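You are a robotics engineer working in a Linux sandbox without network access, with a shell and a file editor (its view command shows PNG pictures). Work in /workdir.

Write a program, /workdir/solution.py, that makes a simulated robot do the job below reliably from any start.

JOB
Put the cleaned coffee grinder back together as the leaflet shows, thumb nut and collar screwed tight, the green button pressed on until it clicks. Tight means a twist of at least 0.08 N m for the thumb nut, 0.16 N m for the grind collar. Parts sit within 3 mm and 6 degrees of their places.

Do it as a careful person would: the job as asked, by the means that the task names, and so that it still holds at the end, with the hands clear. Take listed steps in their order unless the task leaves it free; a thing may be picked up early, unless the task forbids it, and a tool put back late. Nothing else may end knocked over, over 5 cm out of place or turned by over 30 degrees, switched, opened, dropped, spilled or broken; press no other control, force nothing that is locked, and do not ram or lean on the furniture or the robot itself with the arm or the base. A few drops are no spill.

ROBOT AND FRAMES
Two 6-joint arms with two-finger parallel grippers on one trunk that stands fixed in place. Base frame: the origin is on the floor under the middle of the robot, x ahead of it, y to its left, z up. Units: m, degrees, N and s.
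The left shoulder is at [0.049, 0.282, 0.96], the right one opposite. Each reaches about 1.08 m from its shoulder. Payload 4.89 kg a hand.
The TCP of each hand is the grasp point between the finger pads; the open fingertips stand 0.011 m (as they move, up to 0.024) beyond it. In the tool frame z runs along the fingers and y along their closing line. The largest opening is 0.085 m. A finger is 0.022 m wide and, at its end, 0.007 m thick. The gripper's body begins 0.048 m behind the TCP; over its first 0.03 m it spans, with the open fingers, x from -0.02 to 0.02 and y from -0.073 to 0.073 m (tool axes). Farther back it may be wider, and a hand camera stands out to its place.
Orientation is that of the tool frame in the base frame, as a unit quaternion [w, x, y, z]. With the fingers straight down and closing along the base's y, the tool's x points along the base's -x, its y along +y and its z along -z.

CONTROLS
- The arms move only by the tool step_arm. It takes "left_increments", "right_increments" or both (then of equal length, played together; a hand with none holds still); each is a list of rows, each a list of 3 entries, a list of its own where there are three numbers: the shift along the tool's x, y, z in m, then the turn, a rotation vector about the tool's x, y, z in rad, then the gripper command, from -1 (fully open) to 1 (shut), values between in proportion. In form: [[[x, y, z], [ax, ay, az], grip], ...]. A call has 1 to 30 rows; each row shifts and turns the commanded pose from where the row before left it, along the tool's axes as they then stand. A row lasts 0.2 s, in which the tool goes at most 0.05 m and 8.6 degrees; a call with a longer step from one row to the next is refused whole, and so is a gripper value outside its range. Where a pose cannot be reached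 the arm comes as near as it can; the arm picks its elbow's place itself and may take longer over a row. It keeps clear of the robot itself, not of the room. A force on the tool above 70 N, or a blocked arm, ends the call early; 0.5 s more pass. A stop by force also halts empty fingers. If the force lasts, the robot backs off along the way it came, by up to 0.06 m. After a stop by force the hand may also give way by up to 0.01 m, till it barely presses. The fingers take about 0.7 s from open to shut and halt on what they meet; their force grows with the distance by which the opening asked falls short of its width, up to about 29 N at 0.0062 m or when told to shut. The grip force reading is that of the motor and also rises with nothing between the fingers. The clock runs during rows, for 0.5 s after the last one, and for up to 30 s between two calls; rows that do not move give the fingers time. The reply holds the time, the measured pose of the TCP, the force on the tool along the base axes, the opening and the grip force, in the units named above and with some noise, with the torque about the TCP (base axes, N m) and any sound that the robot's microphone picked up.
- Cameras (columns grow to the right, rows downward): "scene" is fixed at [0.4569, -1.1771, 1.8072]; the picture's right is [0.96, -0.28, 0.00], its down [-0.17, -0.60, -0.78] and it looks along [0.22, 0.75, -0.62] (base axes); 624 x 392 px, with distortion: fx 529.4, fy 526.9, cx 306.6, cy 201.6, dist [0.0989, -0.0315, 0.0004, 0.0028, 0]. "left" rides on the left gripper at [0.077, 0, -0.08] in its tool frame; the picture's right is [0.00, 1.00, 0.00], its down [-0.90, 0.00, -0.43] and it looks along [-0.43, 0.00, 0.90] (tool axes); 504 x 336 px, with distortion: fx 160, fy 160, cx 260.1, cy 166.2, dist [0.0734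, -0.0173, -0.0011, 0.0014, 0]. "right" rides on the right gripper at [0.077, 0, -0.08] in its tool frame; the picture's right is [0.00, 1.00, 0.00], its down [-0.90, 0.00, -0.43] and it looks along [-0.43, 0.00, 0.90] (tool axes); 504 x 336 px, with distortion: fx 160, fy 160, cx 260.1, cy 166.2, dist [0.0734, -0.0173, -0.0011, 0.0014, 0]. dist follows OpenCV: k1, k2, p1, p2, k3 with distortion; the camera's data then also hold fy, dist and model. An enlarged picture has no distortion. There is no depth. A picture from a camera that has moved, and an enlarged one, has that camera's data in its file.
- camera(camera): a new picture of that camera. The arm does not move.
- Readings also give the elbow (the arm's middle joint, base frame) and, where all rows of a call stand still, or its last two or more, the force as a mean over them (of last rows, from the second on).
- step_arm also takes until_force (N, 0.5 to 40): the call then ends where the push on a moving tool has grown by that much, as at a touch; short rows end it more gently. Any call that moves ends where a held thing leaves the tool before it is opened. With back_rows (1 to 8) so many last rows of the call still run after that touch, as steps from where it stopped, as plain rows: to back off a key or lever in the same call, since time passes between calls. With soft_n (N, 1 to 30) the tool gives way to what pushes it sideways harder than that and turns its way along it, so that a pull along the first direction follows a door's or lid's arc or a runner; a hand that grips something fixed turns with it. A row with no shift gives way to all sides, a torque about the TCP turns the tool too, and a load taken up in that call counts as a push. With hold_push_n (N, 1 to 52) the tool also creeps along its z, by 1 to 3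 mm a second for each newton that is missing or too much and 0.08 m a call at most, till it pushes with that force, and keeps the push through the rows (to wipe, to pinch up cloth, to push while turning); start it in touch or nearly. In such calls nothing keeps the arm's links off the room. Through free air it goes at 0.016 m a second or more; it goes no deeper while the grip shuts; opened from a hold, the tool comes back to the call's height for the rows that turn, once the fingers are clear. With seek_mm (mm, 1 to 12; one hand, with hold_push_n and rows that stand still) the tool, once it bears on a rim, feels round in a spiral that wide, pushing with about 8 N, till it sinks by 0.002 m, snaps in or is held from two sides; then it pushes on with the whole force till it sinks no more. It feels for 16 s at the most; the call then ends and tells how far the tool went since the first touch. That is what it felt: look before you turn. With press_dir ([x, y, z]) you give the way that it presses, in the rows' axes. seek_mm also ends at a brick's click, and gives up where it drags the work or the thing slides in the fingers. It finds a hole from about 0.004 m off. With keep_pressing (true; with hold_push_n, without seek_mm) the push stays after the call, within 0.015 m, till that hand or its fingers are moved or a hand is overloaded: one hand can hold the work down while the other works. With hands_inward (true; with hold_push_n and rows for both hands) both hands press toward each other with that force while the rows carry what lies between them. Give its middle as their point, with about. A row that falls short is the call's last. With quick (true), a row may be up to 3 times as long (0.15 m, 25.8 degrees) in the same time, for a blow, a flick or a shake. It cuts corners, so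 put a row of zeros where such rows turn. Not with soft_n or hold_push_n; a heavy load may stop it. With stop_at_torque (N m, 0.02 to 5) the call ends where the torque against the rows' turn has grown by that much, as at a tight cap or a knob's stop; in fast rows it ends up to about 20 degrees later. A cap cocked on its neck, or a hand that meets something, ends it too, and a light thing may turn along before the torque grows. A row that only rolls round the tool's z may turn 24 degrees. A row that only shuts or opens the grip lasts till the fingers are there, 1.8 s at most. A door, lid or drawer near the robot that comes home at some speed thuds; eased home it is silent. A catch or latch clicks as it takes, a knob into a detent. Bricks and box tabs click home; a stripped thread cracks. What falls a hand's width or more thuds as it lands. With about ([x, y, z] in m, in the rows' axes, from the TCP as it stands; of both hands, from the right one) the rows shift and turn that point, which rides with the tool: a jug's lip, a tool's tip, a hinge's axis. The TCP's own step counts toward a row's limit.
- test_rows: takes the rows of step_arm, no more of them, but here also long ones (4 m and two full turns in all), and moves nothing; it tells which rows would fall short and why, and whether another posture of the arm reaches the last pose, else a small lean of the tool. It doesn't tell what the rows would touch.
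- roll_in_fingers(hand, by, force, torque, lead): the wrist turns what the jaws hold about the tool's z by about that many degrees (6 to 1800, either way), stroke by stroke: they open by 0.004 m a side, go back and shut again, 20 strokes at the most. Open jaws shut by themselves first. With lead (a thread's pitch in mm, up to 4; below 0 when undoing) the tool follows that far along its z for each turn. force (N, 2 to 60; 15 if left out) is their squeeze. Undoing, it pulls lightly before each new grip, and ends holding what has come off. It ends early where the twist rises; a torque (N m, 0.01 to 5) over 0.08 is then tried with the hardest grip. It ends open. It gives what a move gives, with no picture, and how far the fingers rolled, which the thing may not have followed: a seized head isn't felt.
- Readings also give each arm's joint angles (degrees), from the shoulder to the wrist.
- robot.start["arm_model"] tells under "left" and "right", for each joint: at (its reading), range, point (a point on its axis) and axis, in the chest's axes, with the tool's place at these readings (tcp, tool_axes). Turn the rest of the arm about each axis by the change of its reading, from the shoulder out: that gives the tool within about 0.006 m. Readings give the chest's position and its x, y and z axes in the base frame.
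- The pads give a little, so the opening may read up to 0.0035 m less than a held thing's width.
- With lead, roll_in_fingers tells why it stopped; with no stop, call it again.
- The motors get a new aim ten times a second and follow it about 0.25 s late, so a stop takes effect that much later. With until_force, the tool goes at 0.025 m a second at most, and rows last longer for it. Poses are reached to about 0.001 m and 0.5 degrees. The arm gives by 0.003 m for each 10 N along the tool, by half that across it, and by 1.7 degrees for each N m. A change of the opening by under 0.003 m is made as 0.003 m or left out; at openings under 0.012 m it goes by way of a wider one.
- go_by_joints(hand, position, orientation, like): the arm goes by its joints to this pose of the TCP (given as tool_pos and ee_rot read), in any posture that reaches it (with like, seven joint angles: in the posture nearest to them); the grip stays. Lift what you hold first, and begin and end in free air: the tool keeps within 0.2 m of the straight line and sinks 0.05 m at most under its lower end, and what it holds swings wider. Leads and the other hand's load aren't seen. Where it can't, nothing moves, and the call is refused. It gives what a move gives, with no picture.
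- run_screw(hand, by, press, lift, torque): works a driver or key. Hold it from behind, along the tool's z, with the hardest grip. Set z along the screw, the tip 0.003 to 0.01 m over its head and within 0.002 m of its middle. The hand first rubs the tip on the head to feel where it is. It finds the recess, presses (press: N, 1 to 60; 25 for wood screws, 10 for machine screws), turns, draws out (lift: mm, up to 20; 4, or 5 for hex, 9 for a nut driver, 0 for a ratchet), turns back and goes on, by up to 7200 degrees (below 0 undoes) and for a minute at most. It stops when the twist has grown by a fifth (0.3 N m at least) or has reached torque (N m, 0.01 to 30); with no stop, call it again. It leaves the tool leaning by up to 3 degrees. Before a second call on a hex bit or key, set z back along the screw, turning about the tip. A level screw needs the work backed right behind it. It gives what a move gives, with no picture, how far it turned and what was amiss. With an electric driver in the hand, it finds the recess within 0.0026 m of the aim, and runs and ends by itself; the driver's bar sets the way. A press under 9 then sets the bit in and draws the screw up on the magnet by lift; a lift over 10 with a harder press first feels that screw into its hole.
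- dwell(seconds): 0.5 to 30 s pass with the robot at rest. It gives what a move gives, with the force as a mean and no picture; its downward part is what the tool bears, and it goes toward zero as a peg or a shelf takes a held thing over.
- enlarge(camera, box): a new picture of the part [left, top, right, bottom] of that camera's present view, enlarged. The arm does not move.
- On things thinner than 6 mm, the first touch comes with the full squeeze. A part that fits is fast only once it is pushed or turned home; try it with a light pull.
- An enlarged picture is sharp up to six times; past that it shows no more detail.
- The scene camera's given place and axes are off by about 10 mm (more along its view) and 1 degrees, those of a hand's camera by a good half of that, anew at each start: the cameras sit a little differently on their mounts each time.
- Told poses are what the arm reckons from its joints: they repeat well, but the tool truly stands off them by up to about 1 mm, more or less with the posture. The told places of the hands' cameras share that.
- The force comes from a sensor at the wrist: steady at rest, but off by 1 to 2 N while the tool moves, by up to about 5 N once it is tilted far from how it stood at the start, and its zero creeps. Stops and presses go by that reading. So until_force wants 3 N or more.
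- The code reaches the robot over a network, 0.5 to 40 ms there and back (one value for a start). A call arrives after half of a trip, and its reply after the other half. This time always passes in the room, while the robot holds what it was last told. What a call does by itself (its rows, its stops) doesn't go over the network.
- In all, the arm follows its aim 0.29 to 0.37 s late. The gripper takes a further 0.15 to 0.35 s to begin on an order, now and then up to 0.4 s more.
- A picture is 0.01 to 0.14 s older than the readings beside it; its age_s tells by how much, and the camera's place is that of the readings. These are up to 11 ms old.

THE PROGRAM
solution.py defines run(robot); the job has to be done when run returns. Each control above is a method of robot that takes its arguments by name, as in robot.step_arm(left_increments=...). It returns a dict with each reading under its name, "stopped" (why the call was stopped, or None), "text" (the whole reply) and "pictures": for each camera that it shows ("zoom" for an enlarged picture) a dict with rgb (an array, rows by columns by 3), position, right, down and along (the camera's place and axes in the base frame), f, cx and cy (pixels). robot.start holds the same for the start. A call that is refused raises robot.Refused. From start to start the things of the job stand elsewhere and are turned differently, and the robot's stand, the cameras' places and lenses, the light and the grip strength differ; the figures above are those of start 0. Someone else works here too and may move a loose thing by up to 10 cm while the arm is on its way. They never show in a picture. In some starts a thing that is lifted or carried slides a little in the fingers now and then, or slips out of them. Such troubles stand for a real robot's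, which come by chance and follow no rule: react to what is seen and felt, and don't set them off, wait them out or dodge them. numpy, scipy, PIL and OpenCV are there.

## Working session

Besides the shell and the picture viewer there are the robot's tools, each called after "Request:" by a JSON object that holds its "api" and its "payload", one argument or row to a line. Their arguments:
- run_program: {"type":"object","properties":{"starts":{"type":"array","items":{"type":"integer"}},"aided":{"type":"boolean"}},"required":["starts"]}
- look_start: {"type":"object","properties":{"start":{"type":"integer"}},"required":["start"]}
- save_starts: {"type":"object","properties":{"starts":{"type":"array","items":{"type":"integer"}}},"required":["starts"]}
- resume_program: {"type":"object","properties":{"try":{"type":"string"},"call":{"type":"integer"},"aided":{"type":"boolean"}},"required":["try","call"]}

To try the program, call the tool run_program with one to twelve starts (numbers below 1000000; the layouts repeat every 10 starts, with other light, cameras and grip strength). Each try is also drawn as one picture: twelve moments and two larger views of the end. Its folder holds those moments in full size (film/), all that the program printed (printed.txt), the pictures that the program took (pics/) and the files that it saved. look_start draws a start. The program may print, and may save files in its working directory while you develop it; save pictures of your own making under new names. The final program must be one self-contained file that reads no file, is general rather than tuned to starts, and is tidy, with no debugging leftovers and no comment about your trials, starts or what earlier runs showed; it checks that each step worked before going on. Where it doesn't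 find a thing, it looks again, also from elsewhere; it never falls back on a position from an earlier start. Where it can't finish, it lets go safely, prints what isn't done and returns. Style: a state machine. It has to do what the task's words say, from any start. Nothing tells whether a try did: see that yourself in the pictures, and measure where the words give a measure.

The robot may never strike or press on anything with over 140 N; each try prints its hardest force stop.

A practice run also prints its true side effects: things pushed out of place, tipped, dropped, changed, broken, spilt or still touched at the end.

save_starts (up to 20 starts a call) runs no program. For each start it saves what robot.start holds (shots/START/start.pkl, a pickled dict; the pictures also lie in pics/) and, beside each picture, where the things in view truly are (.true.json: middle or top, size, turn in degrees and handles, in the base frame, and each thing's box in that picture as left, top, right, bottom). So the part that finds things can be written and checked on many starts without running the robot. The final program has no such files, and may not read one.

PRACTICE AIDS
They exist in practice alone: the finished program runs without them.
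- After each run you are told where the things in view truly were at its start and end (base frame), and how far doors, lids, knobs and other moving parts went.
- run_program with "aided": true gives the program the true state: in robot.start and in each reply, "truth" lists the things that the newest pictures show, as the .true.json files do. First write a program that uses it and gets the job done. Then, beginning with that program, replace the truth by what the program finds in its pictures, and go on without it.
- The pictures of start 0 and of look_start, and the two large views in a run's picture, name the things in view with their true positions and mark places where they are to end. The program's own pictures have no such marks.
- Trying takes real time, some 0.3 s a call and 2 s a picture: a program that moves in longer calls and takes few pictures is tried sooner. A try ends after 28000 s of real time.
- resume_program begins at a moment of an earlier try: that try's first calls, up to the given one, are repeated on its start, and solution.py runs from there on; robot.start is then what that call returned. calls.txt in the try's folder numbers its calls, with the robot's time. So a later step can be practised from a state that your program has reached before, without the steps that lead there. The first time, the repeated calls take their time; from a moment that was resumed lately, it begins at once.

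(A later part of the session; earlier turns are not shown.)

View /tmp/m.png

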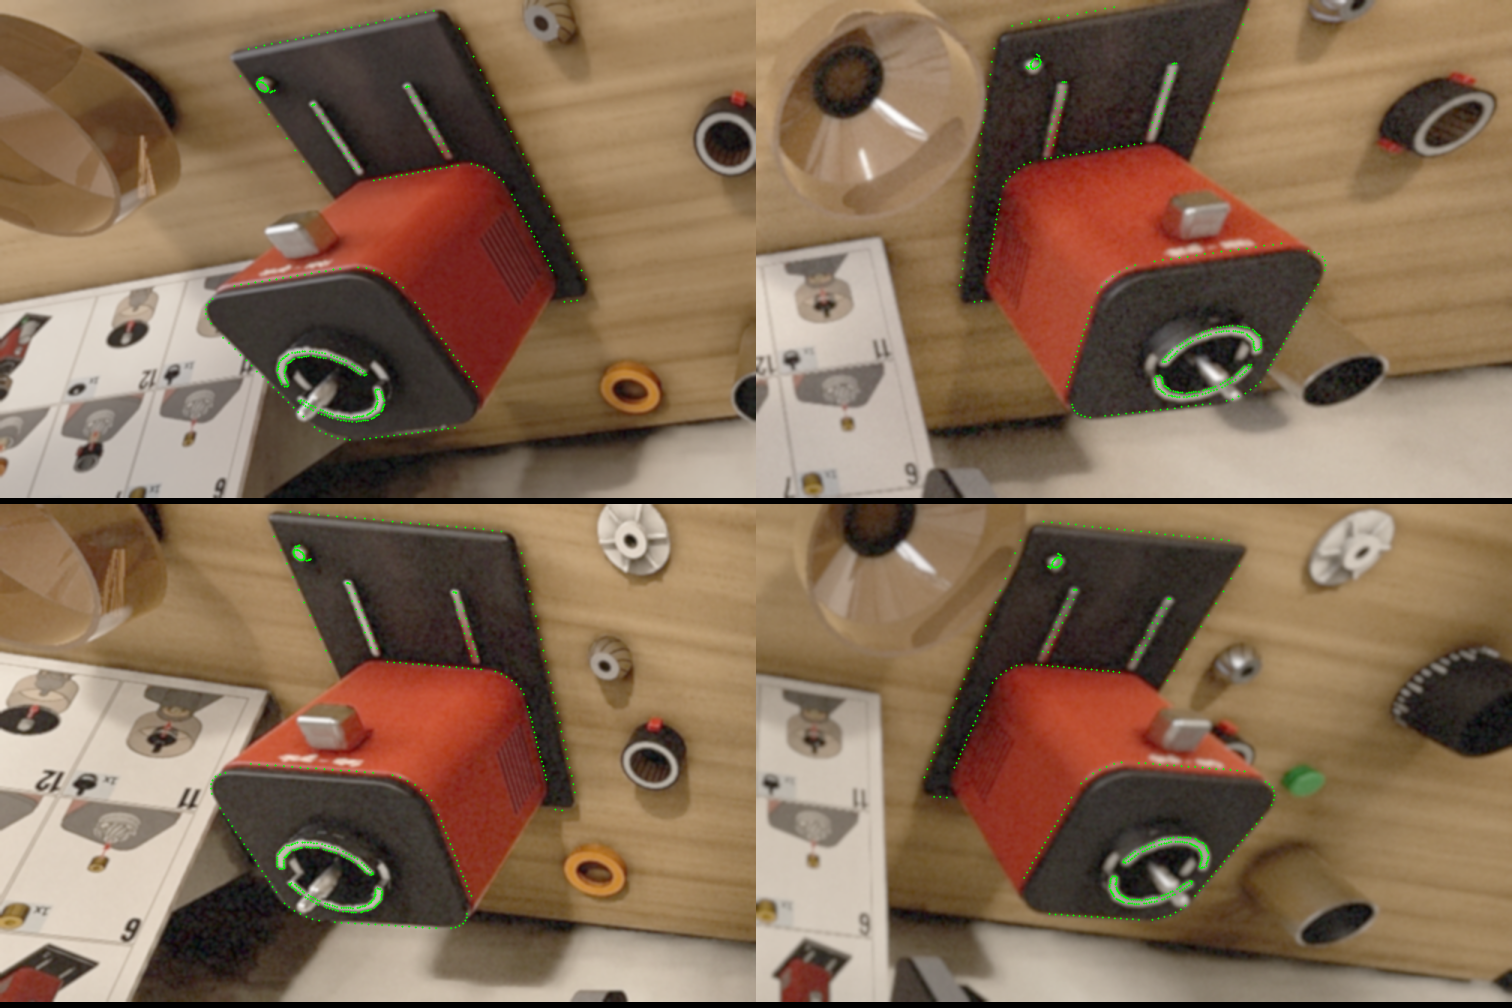

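```bash
cd /workdir && ls && wc -l src/* && cat dev/build.sh && cat src/10_base.py src/20_solids.py src/25_parts.py
```

```text
__pycache__
dev
keep
pics
runs
shots
solution.py
src
start0
  137 src/10_base.py
   93 src/20_solids.py
  196 src/25_parts.py
  179 src/30_vision.py
  116 src/35_find.py
  346 src/40_plan.py
   89 src/50_arm.py
  378 src/60_job.py
 1534 total
#!/bin/sh
# build.sh [extra files...]: solution.py = src/*.py + extras
cd /workdir; cat src/*.py "$@" > solution.py; python3 -m py_compile solution.py && wc -l solution.py
"""Puts the coffee grinder together in the order of its leaflet.

The hand cameras are calibrated on the fingers, the counter is surveyed, and then a
state machine takes each part through: plan, approach, grasp, carry, align, seat, check.
Lengths are in metres, angles in degrees; tables of dimensions are in millimetres.
"""
import itertools
from collections import Counter
from dataclasses import dataclass, field, replace
from enum import Enum, auto

import cv2
import numpy as np
from scipy.optimize import least_squares
from scipy.spatial.transform import Rotation

MM = 1e-3
UP = np.array([0.0, 0.0, 1.0])
COUNTER_HEIGHT, COUNTER_DEPTH = 0.822, 0.423
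FULL_OPENING = 0.085
SIGHTING_SCORE = 0.28
TRAVEL_STEP, TURN_STEP = 0.04, 7.5
LEANS = (0, -10, 10, -20, 20, -30, 30, -40, 40)
SPINS = np.arange(0, 360, TURN_STEP)
ARM_GIVE = 0.15 * MM


# ---------------------------------------------------------------- geometry

def unit(v):
    return v / np.maximum(np.linalg.norm(v, axis=-1, keepdims=True), 1e-12)


def wrap(angle, period=360.0):
    return (angle + period / 2) % period - period / 2


def heading(v):
    return np.degrees(np.arctan2(v[..., 1], v[..., 0]))


def turn(axis, angle):
    """Rotation matrix, or a stack of them, about a coordinate axis."""
    vector = np.radians(np.asarray(angle, float))[..., None] * np.eye(3)["xyz".index(axis)]
    return Rotation.from_rotvec(vector).as_matrix()


def tool_axes(yaw, lean):
    """Fingers down, tipped by `lean` about their level closing line to point towards `yaw`."""
    return turn("z", yaw) @ turn("y", -np.asarray(lean, float)) @ np.diag([-1.0, 1.0, -1.0])


@dataclass
class Frame:
    p: np.ndarray = field(default_factory=lambda: np.zeros(3))
    R: np.ndarray = field(default_factory=lambda: np.eye(3))

    def __matmul__(self, other):
        return Frame(self.out(other.p), self.R @ other.R)

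    def out(self, points):
        return np.asarray(points) @ self.R.T + self.p

    def into(self, points):
        return (np.asarray(points) - self.p) @ self.R

    def inverse(self):
        return Frame(-self.p @ self.R, self.R.T)

    def shifted(self, by):
        return Frame(self.p + by, self.R)

    def swung(self, centre, angle):
        """Turned about the vertical through a point."""
        return Frame(centre, turn("z", angle)) @ Frame(-centre) @ self

    def nudged(self, change):
        """Shifted by change[:3] (mm) and turned by change[3:] (degrees), in the outer axes."""
        spin = Rotation.from_rotvec(np.radians(change[3:])).as_matrix()
        return Frame(self.p + change[:3] * MM, spin @ self.R)

    @property
    def yaw(self):
        return float(heading(self.R[:, 0]))

    @property
    def tilt(self):
        return float(np.degrees(np.arccos(np.clip(self.R[2, 2], -1, 1))))


CAMERA_MOUNT = Frame(np.array([0.077, 0.0, -0.08]), turn("y", -25.47) @ turn("z", 90))


def grid(*axes):
    return np.stack(np.meshgrid(*axes, indexing="ij"), -1).reshape(-1, len(axes))


def span(half, step):
    count = int(round(half / step))
    return np.arange(-count, count + 1) * step


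def fingertip_reach(opening):
    """How far the fingertips stand beyond the TCP: the fingers swing on a link."""
    link = 0.05715
    return 0.024 - link + np.sqrt(link ** 2 - (opening / 2 - 0.0058) ** 2)


class Kinematics:
    """Closed-form reach test for one arm in its elbow-up posture."""

    def __init__(self, model, chest):
        point, axis = np.array(model["point"]), np.array(model["axis"])
        self.base = point[0] + chest
        self.sideways = (point - point[0]) @ axis[1]
        in_plane = point - np.outer(self.sideways, axis[1])
        self.upper, self.fore = np.linalg.norm(in_plane[[3, 4]] - in_plane[[1, 3]], axis=1)
        self.wrist, self.hand = np.abs(axis[5:] @ (model["tcp"] - point[5]))

    def solve(self, p, R):
        """For stacks of tool poses: spare reach, pan, roll and the wrist's and elbow's places."""
        z = R[:, :, 2]
        centre = p - self.hand * z
        flat = np.linalg.norm((centre - self.base)[:, :2], axis=1)
        pan = heading(centre - self.base) - np.degrees(np.arcsin(np.clip(self.sideways[6] / flat, -1, 1)))
        ahead, left = turn("z", pan)[:, :, 0], turn("z", pan)[:, :, 1]
        link = unit(np.cross(z, left))
        knuckle = centre - self.wrist * link
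        out, rise = ((knuckle - self.base) * ahead).sum(1), knuckle[:, 2] - self.base[2]
        stretch = np.hypot(out, rise)
        bend = (self.upper ** 2 + stretch ** 2 - self.fore ** 2) / (2 * self.upper * stretch)
        slope = np.arctan2(rise, out) + np.arccos(np.clip(bend, -1, 1))
        elbow = self.base + self.upper * (np.cos(slope)[:, None] * ahead + np.sin(slope)[:, None] * UP)
        forearm_end = knuckle + (self.sideways[4] - self.sideways[5]) * left
        roll = np.degrees(np.arctan2(-(R[:, :, 1] * link).sum(1), -(R[:, :, 0] * link).sum(1)))
        spare = np.minimum(self.upper + self.fore - stretch, stretch - 0.25)
        return spare, pan, roll, (centre, knuckle, forearm_end, elbow)


# ---------------------------------------------------------------- shapes

@dataclass
class Solid:
    """A union of boxes (x0, x1, y0, y1, z0, z1, corner radius) and tubes (r0, r1, z0, z1), in mm."""
    frame: Frame
    boxes: tuple = ()
    tubes: tuple = ()
    margin: float = 0.0

    @property
    def size(self):
        return 1.8 * MM * max(np.abs(piece).max() for piece in (*self.boxes, *self.tubes))

    def distance(self, points):
        x, y, z = np.moveaxis(self.frame.into(points) / MM, -1, 0)
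        radius = np.hypot(x, y)
        sections = [(np.maximum(radius - r1, r0 - radius if r0 else -r1), z0, z1) for r0, r1, z0, z1 in self.tubes]
        for x0, x1, y0, y1, z0, z1, corner in self.boxes:
            flat = corner_distance(np.maximum(x0 - x, x - x1) + corner, np.maximum(y0 - y, y - y1) + corner)
            sections.append((flat - corner, z0, z1))
        gaps = [corner_distance(flat, np.maximum(z0 - z, z - z1)) for flat, z0, z1 in sections]
        return MM * np.min(gaps, 0) - self.margin


def corner_distance(a, b):
    return np.hypot(np.maximum(a, 0), np.maximum(b, 0)) + np.minimum(np.maximum(a, b), 0)


def hand_solid(tool, opening):
    """The fingers and the palm, as far as they can hide something from the hand's camera."""
    half, tip = opening / MM / 2, fingertip_reach(opening) / MM
    boxes = [(-20, 20, -45, 45, -100, -48, 0)]
    for depth, y0, y1, z0, z1 in ((11, half, half + 7, tip - 38, tip), (8, half + 6, half + 14, tip - 40, tip - 6),
                                  (20, half, max(half + 32, 65), -90, tip - 38)):
        boxes += [(-depth, depth, y0, y1, z0, z1, 0), (-depth, depth, -y1, -y0, z0, z1, 0)]
    return Solid(tool, boxes)


def hidden(points, eye, solids, margin=1 * MM):
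    """Which points lie behind one of the solids, seen from the eye."""
    steps = np.geomspace(0.04, 0.9, 36)[:, None]
    along = points[..., None, :] + (eye - points)[..., None, :] * steps
    blocked = np.zeros(points.shape[:-1], bool)
    for solid in solids:
        blocked |= solid.distance(along).min(-1) < margin
    return blocked


# An edge sample is a row: point, tangent, outward direction, radius of its rounding and
# contrast (how the inner side looks against the outer one, as weights for red, green and blue).
POINT, TANGENT, OUTWARD, FILLET, CONTRAST = slice(0, 3), slice(3, 6), slice(6, 9), 9, slice(10, 13)
BRIGHT, DARK, GREY, ANY = (-0.6, -0.6, -0.6), (0.6, 0.6, 0.6), (1, 0, -1.3), (0, 0, 0)


def edge_rows(points, tangent, outward, fillet, contrast):
    rows = np.empty((len(points), 13))
    rows[:, POINT], rows[:, TANGENT], rows[:, OUTWARD] = points * MM, tangent, outward
    rows[:, FILLET], rows[:, CONTRAST] = fillet * MM, contrast
    return rows


def line(a, b, outward, contrast, count=8, fillet=0.0):
    a, b = np.array(a, float), np.array(b, float)
    return edge_rows(np.linspace(a, b, count + 2)[1:-1], unit(b - a), outward, fillet, contrast)


def radial(angle):
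    angle = np.radians(angle)
    return np.stack([np.cos(angle), np.sin(angle), 0 * angle], -1)


def arc(radius, height, start, end, contrast, fillet=0.0, step=5.0, centre=(0, 0)):
    angles = np.arange(start + step / 2, end, step)
    points = radial(angles) * radius + [*centre, height]
    return edge_rows(points, radial(angles + 90), radial(angles), fillet, contrast)


def pad_edges(opening):
    """Edges of both finger pads in the tool frame: a grey side face and a black gripping face."""
    half, tip = opening / MM / 2, fingertip_reach(opening) / MM
    heel, rows = tip - 37.4, []
    for side in (-1, 1):
        face, inner, outer = side * half, side * (half + 1.46), side * (half + 6.57)
        rows += [line((11, inner, heel), (11, inner, tip - 4), (0, -side, 0), BRIGHT, 14),
                 line((11, outer, heel), (11, outer, tip - 12), (0, side, 0), BRIGHT, 12),
                 line((11, inner, heel), (11, outer, heel), (0, 0, -1), ANY, 5),
                 line((9.66, inner, tip - 1.34), (9.66, outer, tip - 1.34), UP, ANY, 5),
                 line((-11, face, heel), (-11, face, tip - 4), (-1, 0, 0), DARK, 14),
                 line((-8, face, tip), (8, face, tip), UP, DARK, 10)]
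    return np.vstack(rows)


# ---------------------------------------------------------------- the grinder and its parts

@dataclass(frozen=True)
class Grip:
    """A way to hold a part, in mm."""
    width: float        # what the fingers close on
    height: float       # that of the fingers' lowest corner
    offset: float = 0   # from the part's axis to the wall that is pinched
    release: float = 0  # how far over its seat the fingers have to let the part go
    cost: float = 0

    @property
    def wide(self):
        return min(FULL_OPENING, (self.width + 16) * MM)

    @property
    def slack(self):
        return (self.width + 9) * MM


@dataclass(frozen=True)
class Part:
    """A round part. Its frame lies in the middle of its foot; all sizes are in mm."""
    name: str
    tubes: tuple
    faces: tuple = ()       # circles seen all round: radius, height, contrast
    drums: tuple = ()       # cylinders seen by their outline: radius, foot, top, contrast, rounding
    colours: tuple = ()     # colour, radius, height and half the arc's angle about the near side
    seat: tuple = (0, 0, 0)  # its place in the grinder's frame
    entry: float = 0        # how far over its seat it first meets the grinder
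    grips: tuple = ()
    proud: float = 0        # how far over its seat it stands until it is pressed or screwed home
    pitch: float = 0        # of its thread, if it is screwed on
    torque: float = 0       # the twist (N m) at which it counts as tight
    bears: bool = False     # whether later parts are centred on it

    @property
    def radius(self):
        return max(tube[1] for tube in self.tubes) * MM

    @property
    def height(self):
        return max(tube[3] for tube in self.tubes) * MM

    def solid(self, frame):
        return Solid(frame, tubes=self.tubes)

    def edges(self, eye):
        near, away = heading(eye), np.hypot(*eye[:2]) / MM
        rows = [arc(radius, height, 0, 360, contrast) for radius, height, contrast in self.faces]
        for radius, foot, top, contrast, fillet in self.drums:
            half = np.degrees(np.arccos(min(1, radius / away)))
            if top is not None:
                rows.append(arc(radius - fillet, top - fillet, near + half, near + 360 - half, contrast, fillet))
            if foot is not None and half > 30:
                rows.append(arc(radius, foot, near - half, near + half, contrast))
        return np.vstack(rows)


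FINGERTIPS = Grip(0, 0)
BUTTON = Part(
    "green button", tubes=((0, 11, 0, 15),), drums=((11, 0, 15, ANY, 2.5),),
    colours=(("green", 7, 15, 180), ("not green", 19, 8, 180)),
    seat=(122, 52, 14), entry=8, grips=(Grip(22, 2.5),), proud=1)
CUP = Part(
    "grounds cup", tubes=((26, 28, 0, 70), (0, 28, 0, 2)), faces=((26.3, 70, DARK),), drums=((27.6, 1, 70, ANY, 0),),
    colours=(("grey", 20, 70, 180), ("black", 23, 70, 180), ("not black", 31, 70, 70), ("wood", 35, 0, 60)),
    seat=(86, 0, 14), entry=6,
    grips=(Grip(55, 42), Grip(55, 55, cost=0.7), Grip(4, 50, 26, cost=2), Grip(4, 50, -26, cost=2)))
PADDLE = Part(
    "paddle wheel", tubes=((4.3, 21, 0, 8), (4.3, 9, 0, 12)), faces=((4.28, 12, DARK), (9, 12, BRIGHT)),
    drums=((21, 0, 3.5, ANY, 0),),
    colours=(("white", 15, 4, 180), ("white", 6.6, 12, 180), ("wood", 28, 2, 180)),
    seat=(0, 0, 150), entry=40, grips=(Grip(41.5, 0.8, release=17), Grip(18, 8.5, release=2, cost=4)))
CONE = Part(
    "cone burr", tubes=((4.3, 13.5, 0, 8), (4.3, 11.5, 0, 18)), faces=((4.28, 18, DARK), (9, 18, ANY)),
    drums=((13.3, 0, None, ANY, 0),),
    colours=(("white", 6.6, 18, 180), ("wood", 18, 0, 100), ("wood", 24, 9, 180)),
    seat=(0, 0, 162), entry=28, grips=(Grip(26.5, 1.5, release=4.5),))
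NUT = Part(
    "thumb nut", tubes=((3.3, 9.5, 0, 14),), faces=((3.3, 14, DARK), (9.5, 14, ANY)), drums=((9.5, 0, None, ANY, 0),),
    colours=(("brass", 6.5, 14, 180), ("not brass", 18, 7, 180)),
    seat=(0, 0, 180), entry=10, grips=(Grip(19, 2),), proud=6, pitch=1, torque=0.08)
RING = Part(
    "ring burr", tubes=((15.4, 21.5, 0, 26), (15.4, 25, 0, 12)), faces=((15.4, 26, DARK), (19, 26, BRIGHT)),
    drums=((21.3, 0, 26, DARK, 0),),
    colours=(("white", 17.2, 26, 180), ("black", 21.5, 22, 50), ("not white", 9, 26, 180)),
    seat=(0, 0, 158), entry=36, grips=(Grip(42.5, 13),), bears=True)
GASKET = Part(
    "gasket", tubes=((16, 25, 0, 11),), faces=((15.85, 11, DARK), (24.85, 11, ANY)), drums=((24.8, 0, None, ANY, 0),),
    colours=(("orange", 20.5, 11, 180), ("not orange", 33, 5, 180)),
    seat=(0, 0, 179), entry=15, grips=(Grip(46, 1.5, release=2),), bears=True)
COLLAR = Part(
    "grind collar", tubes=((26, 30, 0, 50),), faces=((26, 50, DARK),), drums=((30, 0, 50, ANY, 0),),
    colours=(("black", 26, 50, 180), ("black", 17, 50, 180), ("black", 5, 50, 180), ("black", 27, 15, 60),
             ("not black", 35, 0, 100), ("not black", 35, 50, -100)),
    seat=(0, 0, 150), entry=44, grips=(Grip(60, 26),), proud=4.5, pitch=2, torque=0.16, bears=True)
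HOPPER = Part(
    "bean hopper", tubes=((52, 55, 42, 85), (41, 55, 33, 43), (31, 45, 23, 33), (22, 34, 13, 23), (19, 23, 0, 14)),
    faces=((55, 85, ANY), (52, 85, ANY), (22.1, 14, DARK)), drums=((55, 42, None, ANY, 0), (51.3, None, 43, ANY, 0)),
    colours=(("black", 20.3, 14, 180), ("not black", 28, 20, 180), ("not black", 42, 34, 180), ("wood", 54, 60, 180)),
    seat=(0, 0, 190), entry=10, grips=(Grip(3, 60, 53.5), Grip(3, 60, -53.5)), bears=True)
GUARD = Part(
    "finger guard", tubes=((0, 18, 0, 22), (0, 25, 21, 26), (0, 16, 21, 30), (0, 6.5, 0, 55)),
    drums=((25, None, 23.8, DARK, 0), (6.6, None, 55, DARK, 2), (18, 0, None, DARK, 0)),
    colours=(("black", 21, 24, 180), ("black", 12, 27, 180), ("not black", 30, 24, -100), ("not black", 30, 0, 100)),
    seat=(0, 0, 197), entry=78, grips=(Grip(14, 33),))
LID = Part(
    "hopper lid", tubes=((0, 51, 0, 8), (0, 56, 8, 12), (0, 10.5, 0, 29)),
    drums=((56, 8, 11.3, DARK, 1), (10.5, None, 29, BRIGHT, 1.5)),
    colours=(("black", 50, 11, 180), ("black", 35, 11, 180), ("white", 5, 29, 180), ("not black", 64, 8, 180)),
    seat=(0, 0, 267), entry=8, grips=(Grip(21, 14),))
LEAFLET_ORDER = (BUTTON, CUP, PADDLE, CONE, NUT, RING, GASKET, COLLAR, HOPPER, GUARD, LID)

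# The grinder's frame lies on the counter under its shaft, with x towards its front.
GRINDER_BOXES = ((-60, 140, -70, 70, 0, 14, 3), (-55.5, 55.5, -55.5, 55.5, 0, 150, 10), (50, 76, -12, 12, 106, 127, 0),
                 (61, 107, 29.5, 33.5, 0, 20, 0), (61, 107, -33.5, -29.5, 0, 20, 0))
GRINDER_TUBES = ((22, 25.7, 150, 166), (0, 4, 150, 190))
CHAMBER = Part(
    "burr chamber", tubes=GRINDER_TUBES, faces=((22.1, 166, DARK), (25.4, 166, BRIGHT)),
    colours=(("black", 44, 150, 180), ("white", 23.7, 166, 180)), grips=(Grip(51, 151.5),))


def rim_edges():
    """The chamber's rim: two arcs of seven straight pieces, with a slot on either side."""
    rows = []
    for middle in (0, 180):
        corners = middle + np.linspace(-77.25, 77.25, 8)
        for a, b in zip(corners, corners[1:]):
            for radius, contrast in ((25.65, BRIGHT), (22.35, DARK)):
                rows.append(line(radial(a) * radius, radial(b) * radius, radial((a + b) / 2), contrast, 6))
        for a, side in ((corners[0], -90), (corners[-1], 90)):
            rows.append(line(radial(a) * 25.65, radial(a) * 22.35, radial(a + side), BRIGHT, 3))
    rows = np.vstack(rows)
    rows[:, POINT] += 166 * MM * UP
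    return rows


def housing_edges(eye):
    """The black cap's outline on the far sides, and the red housing's borders on the near ones."""
    rows = []
    for side in (0, 90, 180, 270):
        out, along = radial(side), radial(side + 90)
        corner = ((out + along) * 34.3)[:2]
        for half, height, contrast, sign, limits in ((53.8, 148.7, DARK, -1, (50, 20)), (55.3, 142.3, GREY, 1, (72, 120)),
                                                     (55.3, 14, BRIGHT, 1, (72, 120))):
            if sign * (eye @ out / MM - limits[0]) > 0:
                middle = out * half + UP * height
                rows.append(line(middle - along * 34.3, middle + along * 34.3, out, contrast, 16))
            if sign * (eye @ radial(side + 45) / MM - limits[1]) > 0:
                rows.append(arc(half - 34.3, height, side + 10, side + 80, contrast, step=10, centre=corner))
    return np.vstack(rows)


def pin_edges(eye):
    pin = np.array(BUTTON.seat, float)
    near = heading(eye - pin * MM)
    rows = [arc(2.8, 22, 0, 360, ANY, step=12, centre=pin[:2])]
    for out in radial(near + np.array([-88, 88])):
        rows.append(line(pin + 4 * out + 2 * UP, pin + 4 * out + 7 * UP, out, BRIGHT, 6))
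    return np.vstack(rows)


def plate_edges(eye):
    """The base plate's outline, its rails and the button's pin, as far as the housing leaves them in sight."""
    rows = [pin_edges(eye)]
    for side in (-1, 1):
        for rail in (-31.5, 31.5):
            rows.append(line((62, rail + side * 1.9, 19.7), (106, rail + side * 1.9, 19.7), (0, side, 0), BRIGHT))
        rows.append(line((107, 30 * side, 19.7), (107, 33 * side, 19.7), (1, 0, 0), BRIGHT, 4))
    corners = np.array([(136, -66, 0), (136, 66, 0), (-56, 66, 0), (-56, -66, 0), (136, -66, 0)])
    for side, a, b in zip((0, 90, 180, 270), corners, corners[1:]):
        height = UP * (4 if (eye / MM - a) @ radial(side) > 4 else 10)
        rows.append(line(a + height, b + height, radial(side), GREY, 24, fillet=4))
    rows = np.vstack(rows)
    return rows[~hidden(rows[:, POINT], eye, [Solid(Frame(), GRINDER_BOXES[1:3])], 3 * MM)]


def grinder_edges(eye):
    return np.vstack([rim_edges(), housing_edges(eye), plate_edges(eye)])


# The leaflet's frame lies in the middle of its lower edge, with x towards the reader.
LEAFLET_HALF_WIDTH, LEAFLET_LENGTH, LEAFLET_LEAN = 210, 300, 28


def leaflet_points(across, along):
    flat = grid([0], across, along) * MM
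    return flat @ turn("y", -LEAFLET_LEAN).T


def leaflet_solid(frame):
    board = frame @ Frame(R=turn("y", -LEAFLET_LEAN))
    return Solid(board, ((-170, 0, -LEAFLET_HALF_WIDTH, LEAFLET_HALF_WIDTH, 0, LEAFLET_LENGTH, 0),), margin=8 * MM)
```

```bash
cd /workdir && cat src/30_vision.py
```

```text
# ---------------------------------------------------------------- pictures

def told_camera(picture):
    axes = np.array([picture["right"], picture["down"], picture["along"]], float).T
    return Frame(np.array(picture["position"], float), Rotation.from_matrix(axes).as_matrix())


def sample(image, pixels, interpolation=cv2.INTER_LINEAR):
    flat = np.clip(pixels.reshape(-1, 2), -9, 9999).astype(np.float32)
    padded = np.resize(flat, (len(flat) // 1000 + 1, 1000, 2))
    values = cv2.remap(image, padded, None, interpolation, borderMode=cv2.BORDER_REPLICATE)
    return values.reshape(-1, *image.shape[2:])[:len(flat)].reshape(*pixels.shape[:-1], *image.shape[2:])


def ramp(value, none, full):
    return np.clip((value - none) / (full - none), 0, 1)


def colour_maps(image):
    """Colour classes by two ratios that hardly change with the light."""
    red, green, blue = np.moveaxis(image, -1, 0)
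    redness, yellowness = (red - green) / (red + green + 4), (green - blue) / (green + blue + 4)
    grey = ramp(yellowness, 0.26, 0.16) * ramp(np.abs(redness - 0.05), 0.25, 0.15)
    deep = ramp(yellowness, 0.42, 0.54)
    return {"grey": grey,
            "white": grey * ramp(green, 14, 34),
            "black": np.maximum(grey * ramp(green, 70, 30), ramp(red, 16, 8)),
            "wood": ramp(yellowness, 0.16, 0.25) * ramp(yellowness, 0.66, 0.54) * ramp(np.abs(redness - 0.24), 0.2, 0.14),
            "brass": deep * ramp(np.abs(redness - 0.2), 0.18, 0.1),
            "orange": deep * ramp(redness, 0.28, 0.35),
            "red": ramp(redness, 0.4, 0.5) * ramp(yellowness, 0.62, 0.5),
            "green": ramp(redness, -0.08, -0.22)}


def edge_strength(change, contrast):
    return np.where(contrast.any(-1), np.maximum((change * contrast).sum(-1), 0), np.linalg.norm(change, axis=-1))


class View:
    """A picture, the place of its camera and the solids that hide things in it."""

    def __init__(self, picture, camera, blockers=()):
        self.camera, self.blockers = camera, list(blockers)
        self.focal = np.array([picture["f"], picture.get("fy", picture["f"])])
        self.centre = np.array([picture["cx"], picture["cy"]])
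        self.distortion = picture.get("dist", (0.0, 0.0))
        self.image = cv2.GaussianBlur(np.asarray(picture["rgb"], np.float32), (0, 0), 0.8)
        self.size = np.array(self.image.shape[1::-1])
        self.cache = {}

    def project(self, points):
        local = self.camera.into(points)
        flat = local[..., :2] / np.maximum(local[..., 2:], 1e-3)
        square = np.minimum((flat ** 2).sum(-1, keepdims=True), 4)
        return flat * (1 + self.distortion[0] * square + self.distortion[1] * square ** 2) * self.focal + self.centre

    def holds(self, pixels, border=4):
        return ((pixels > border) & (pixels < self.size - 1 - border)).all(-1)

    def pixels_per_metre(self, point):
        return self.focal[0] / max(self.camera.into(point)[2], 0.02)

    def slopes(self, blur):
        """Gradients of the colour's logarithm along the columns and the rows."""
        if blur not in self.cache:
            soft = cv2.GaussianBlur(np.log(self.image + 8), (0, 0), blur)
            self.cache[blur] = [cv2.Sobel(soft, -1, a, 1 - a) * blur / 8 for a in (1, 0)]
        return self.cache[blur]

    def colour(self, name):
        """How much each pixel has the named colour, from 0 to 1."""
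        if name.startswith("not "):
            return 1 - self.colour(name[4:])
        if name not in self.cache:
            self.cache.update(colour_maps(self.image))
        return self.cache[name]

    def share(self, name, points):
        """How much of each set of points in the picture shows the colour; 0 where most lie outside."""
        pixels = self.project(points)
        inside = self.holds(pixels, 0)
        return (sample(self.colour(name), pixels) * inside).sum(-1) / np.maximum(inside.sum(-1), 0.6 * inside.shape[-1])

    def outline(self, edges, frame):
        """The edge samples in sight: their points, their normals in the picture, their contrast."""
        eye = frame.into(self.camera.p)
        rows = edges(eye)
        across = unit(np.cross(rows[:, TANGENT], rows[:, POINT] - eye))
        across *= np.sign((across * rows[:, OUTWARD]).sum(1))[:, None]
        points = frame.out(rows[:, POINT] + across * rows[:, FILLET, None])
        pixels = self.project(points)
        along = unit(self.project(points + 1e-4 * rows[:, TANGENT] @ frame.R.T) - pixels)
        normal = np.stack([along[:, 1], -along[:, 0]], 1)
        normal *= np.sign((normal * (self.project(points + 1e-4 * across @ frame.R.T) - pixels)).sum(1))[:, None]
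        seen = self.holds(pixels) & ~hidden(points, self.camera.p, self.blockers)
        return points[seen], normal[seen], rows[seen, CONTRAST]

    def edge_support(self, edges, frame, shifts, blur):
        """For each shift of the frame and each edge sample, how well the picture's slopes agree (up to 1)."""
        points, normal, contrast = self.outline(edges, frame)
        if not len(points):
            return np.zeros((len(shifts), 0))
        pixels = self.project(points + shifts[:, None])
        dx, dy = (sample(slope, pixels) for slope in self.slopes(blur))
        outward = dx * normal[:, :1] + dy * normal[:, 1:]
        agreement = (outward ** 2).sum(-1) / ((dx ** 2 + dy ** 2).sum(-1) + 1e-9)
        strength = edge_strength(outward, contrast)
        return (2 * agreement - 1) * strength / (strength + 0.08)

    def find_edges(self, pixels, normal, contrast, reach):
        """The offset of the best edge along each normal, and whether there is one."""
        offsets = span(reach + 1.5, 0.5)
        colours = sample(self.image, pixels[:, None] + normal[:, None] * offsets[:, None], cv2.INTER_CUBIC)
        change, offsets = colours[:, 4:] - colours[:, :-4], offsets[3:-3]
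        strength = edge_strength(change, contrast[:, None])
        before, here, after = strength[:, :-2], strength[:, 1:-1], strength[:, 2:]
        peaks = here * (here >= before) * (here > after)
        best = np.arange(len(here)), (peaks / (1 + (offsets / reach) ** 2)).argmax(1)
        between = (before[best] - after[best]) / np.minimum(before[best] - 2 * here[best] + after[best], -1e-6)
        return offsets[best[1]] + 0.25 * np.clip(between, -1, 1), peaks[best] > 2.5


def best_shift(views, edges, frame, shifts, step):
    """The frame moved by that one of the shifts at which its edges are best supported."""
    support = []
    for view in views:
        blur = max(1, round(0.6 * step * view.pixels_per_metre(frame.p)))
        support.append(view.edge_support(edges, frame, shifts, blur))
    support = np.hstack(support)
    score = support.sum(1) / max(support.shape[1], 20)
    return frame.shifted(shifts[score.argmax()]), float(score.max())


def fit_edges(views, edges, start, freedom, prior=None, reaches=(7, 4, 2.5, 2.5)):
    """Fits a frame so that its edges lie on those of the pictures.

    `freedom` holds how far it may plausibly be from the prior: three shifts (mm) and three
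    turns (degrees). Returns the frame and the share of the edge samples that were matched.
    """
    prior, freedom = prior or start, np.array(freedom, float)
    free = freedom > 0
    change = np.r_[(start.p - prior.p) / MM, np.degrees(Rotation.from_matrix(start.R @ prior.R.T).as_rotvec())]

    def misses(values):
        change[free] = values
        frame = prior.nudged(change)
        return np.concatenate([((view.project(frame.out(local)) - pixels) * normal).sum(1)
                               for view, local, pixels, normal in matches])

    for reach in reaches:
        frame, matches, total = prior.nudged(change), [], 0
        for view in views:
            points, normal, contrast = view.outline(edges, frame)
            if len(points):
                pixels = view.project(points)
                offset, found = view.find_edges(pixels, normal, contrast, reach)
                pixels = pixels + normal * offset[:, None]
                matches.append((view, frame.into(points[found]), pixels[found], normal[found]))
                total += len(points)
        if sum(len(match[1]) for match in matches) < 12:
            return start, 0.0
        for width in (reach / 2, reach / 4):
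            weight = 3 / np.sqrt(1 + (misses(change[free]) / width) ** 2) / reach
            result = least_squares(lambda x: np.r_[misses(x) * weight, x / freedom[free]], change[free], method="lm")
            left_over = misses(result.x)
    return prior.nudged(change), float((np.abs(left_over) < 1).sum() / total)


def calibrate_on_fingers(pictures, nominal, opening):
    """The camera's true frame in the tool frame, and the quality of that fit."""
    views = [View(picture, nominal) for picture in pictures]
    rows = pad_edges(opening)
    tool = Frame()
    for half, step in ((24 * MM, 1.5 * MM), (2.5 * MM, 0.5 * MM)):
        tool, _ = best_shift(views, lambda eye: rows, tool, grid(*[span(half, step)] * 3), step)
    tool, quality = fit_edges(views, lambda eye: rows, tool, (9, 9, 9, 1, 1, 1), reaches=(9, 7, 5, 4, 2.5, 2.5))
    return tool.inverse() @ nominal, quality
```

```bash
cd /workdir && cat src/35_find.py; cat dev/t_fg.py
```

```text
# ---------------------------------------------------------------- finding things

def level_shifts(half, step):
    return grid(span(half, step), span(half, step), [0])


def colour_match(view, part, places):
    """How well the picture's colours suit the part standing at each of the places."""
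    score = np.ones(len(places))
    near = heading(view.camera.p - places)
    for name, radius, height, half in part.colours:
        alive = np.flatnonzero(score > 0.1)
        if len(alive):
            angles = near[alive, None] + np.linspace(-half, half, 13)[:-1] + half / 12 + (180 if half < 0 else 0)
            score[alive] *= view.share(name, places[alive, None] + (radial(angles) * radius + UP * height) * MM)
    return score


def sightings(view, part, places, step, count=3):
    """The likeliest spots of a standing part, by colour and outline: a list of (score, frame)."""
    places = places[view.holds(view.project(places + UP * part.colours[0][2] * MM), 10)]
    score, found = colour_match(view, part, places), []
    for _ in range(4 * count):
        if len(found) == count or not len(score) or score.max() <= 0.1:
            break
        colours, place = score.max(), places[score.argmax()]
        score[np.linalg.norm(places - place, axis=1) < 12 * MM] = 0
        if not hidden(place + UP * part.height, view.camera.p, view.blockers):
            frame, _ = best_shift([view], part.edges, Frame(place), level_shifts(8 * MM, step / 2), step / 2)
            frame, outline = best_shift([view], part.edges, frame, level_shifts(step / 2, step / 6), step / 6)
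            found.append((outline * np.sqrt(colours), frame))
    return found


def spot_red_housing(views, counter):
    """A rough place of the grinder: where all the views see red."""
    places = grid(np.arange(0.4, 1.2, 0.01), np.arange(-0.8, 0.8, 0.01), [counter])
    core = grid(*[span(0.03, 0.03)] * 2, [0.04, 0.07, 0.1])
    score = np.sum([np.sqrt(view.share("red", places[:, None] + core)) for view in views], 0)
    return places[score.argmax()] if score.max() > 0.6 else None


def find_grinder(views, near, edges=grinder_edges):
    """The grinder's frame and the quality of its fit, from the chamber's rim and the outline."""
    places = near + level_shifts(0.2, 2 * MM)
    found = [sighting for view in views for sighting in sightings(view, CHAMBER, places, 2 * MM)]
    if not found:
        return None, 0.0
    place = max(found, key=lambda sighting: sighting[0])[1].p
    plate = grid(np.linspace(70, 130, 5), span(60, 20), [14]) * MM
    turned = [best_shift(views, edges, Frame(place, turn("z", yaw)), level_shifts(2 * MM, 2 * MM), 3 * MM)
              for yaw in range(0, 360, 2)]
    scores = [score - max(view.share("wood", frame.out(plate)) for view in views) for frame, score in turned]
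    frame = turned[np.argmax(scores)][0]
    return fit_edges(views, edges, frame, (5, 5, 5, 0, 0, 3))


def find_leaflet(views, grinder):
    """The leaflet's frame: a light board with the counter's wood before and beside it."""
    half = LEAFLET_HALF_WIDTH
    rims = [leaflet_points(np.linspace(6 - half, half - 6, 12), [8]),
            leaflet_points([8 - half, half - 8], np.linspace(10, 200, 8))]
    beyond = [grid([12], np.linspace(-half, half, 12), [0]) * MM,
              leaflet_points([-half - 14, half + 14], np.linspace(5, 70, 6))]
    best, places, yaws = None, grid(np.arange(0.55, 1.1, 0.01), grinder.p[1] + span(0.8, 0.01), grinder.p[2:]), span(45, 3)
    for _ in range(2):
        results = []
        for view, yaw in itertools.product(views, yaws):
            score = np.ones(len(places))
            for name, points in zip(("white", "white", "wood", "wood"), rims + beyond):
                alive = score > 0.2
                score[alive] *= view.share(name, places[alive, None] + points @ turn("z", 180 + yaw).T)
            results.append((score.max(), yaw, places[score > score.max() - 0.01].mean(0)))
        score, yaw, place = max(results, key=lambda result: result[0])
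        best = Frame(place, turn("z", 180 + yaw)) if score > 0.25 else None
        places, yaws = place + level_shifts(0.02, 2 * MM), yaw + span(3, 0.5)
    return best


def find_wall(views, grinder):
    """A frame on the counter's far edge, with x into the wall: the wood ends there and at the near edge."""
    results = []
    places = grinder.p + grid(np.arange(0.06, COUNTER_DEPTH, 4 * MM), [0], [0])
    for yaw in span(30, 0.5):
        score = 0
        for view, (depth, out) in itertools.product(views, ((0, radial(yaw)), (-COUNTER_DEPTH, -radial(yaw)))):
            edge = places[:, None] + grid([depth], span(0.5, 0.02), [0]) @ turn("z", yaw).T
            wood = [sample(view.colour("wood"), view.project(edge + out * by)) for by in (-0.008, 0.008, 0.05, 0.1)]
            score = score + (wood[0] * np.prod(1 - np.array(wood[1:]), 0) * view.holds(view.project(edge))).sum(1)
        results.append((score.max(), Frame(places[score.argmax()], turn("z", yaw))))
    return max(results, key=lambda result: result[0])[1]


def find_parts(views, parts, places, taken=()):
    """The best spot of each part that is seen, no two of them overlapping."""
    seen = [(score, part, frame) for view in views for part in parts
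            for score, frame in sightings(view, part, places, 2 * MM) if score > SIGHTING_SCORE]
    found = dict(taken)
    for score, part, frame in sorted(seen, key=lambda sighting: -sighting[0]):
        if part not in found and all(np.linalg.norm(frame.p - spot.p) > max(part.radius, other.radius)
                                     for other, spot in found.items()):
            found[part] = frame
    return {part: found[part] for part in parts if part in found}


def turn_to_tabs(view, frame):
    """The ring burr's frame, turned so that its red tabs lie along y."""
    tab = grid(span(4, 1), [22.5, 24.5], np.linspace(1, 9, 5)) * MM
    tabs = np.vstack([tab, tab * (1, -1, 1)])
    turned = spins(frame, span(90, 1)[:-1])
    score = view.share("red", np.array([candidate.out(tabs) for candidate in turned]))
    weight = ramp(score, 0.7 * score.max(), score.max() + 1e-6)
    angle = heading(weight @ radial(2 * span(90, 1)[:-1])) / 2
    return frame @ Frame(R=turn("z", angle))
from lib import *
def fg(views,near,edges=grinder_edges):
    plate = grid(np.linspace(70, 130, 5), span(60, 20), [14]) * MM
    def search(starts,half,step):
        found=[best_shift(views,edges,f,level_shifts(half,step),step) for f in starts]
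        return sorted([(score - max(view.share("wood", frame.out(plate)) for view in views),frame) for frame,score in found],key=lambda x:-x[0])
    a=search([Frame(near,R) for R in turn('z',np.arange(0,360,5))],.04,5*MM)
    b=search([f for _,g in a[:4] for f in spins(g,span(4,1))],6*MM,2*MM)
    return fit_edges(views, edges, b[0][1], (5, 5, 5, 0, 0, 3)),[(round(float(s),2),round(f.yaw)) for s,f in a[:4]]
```

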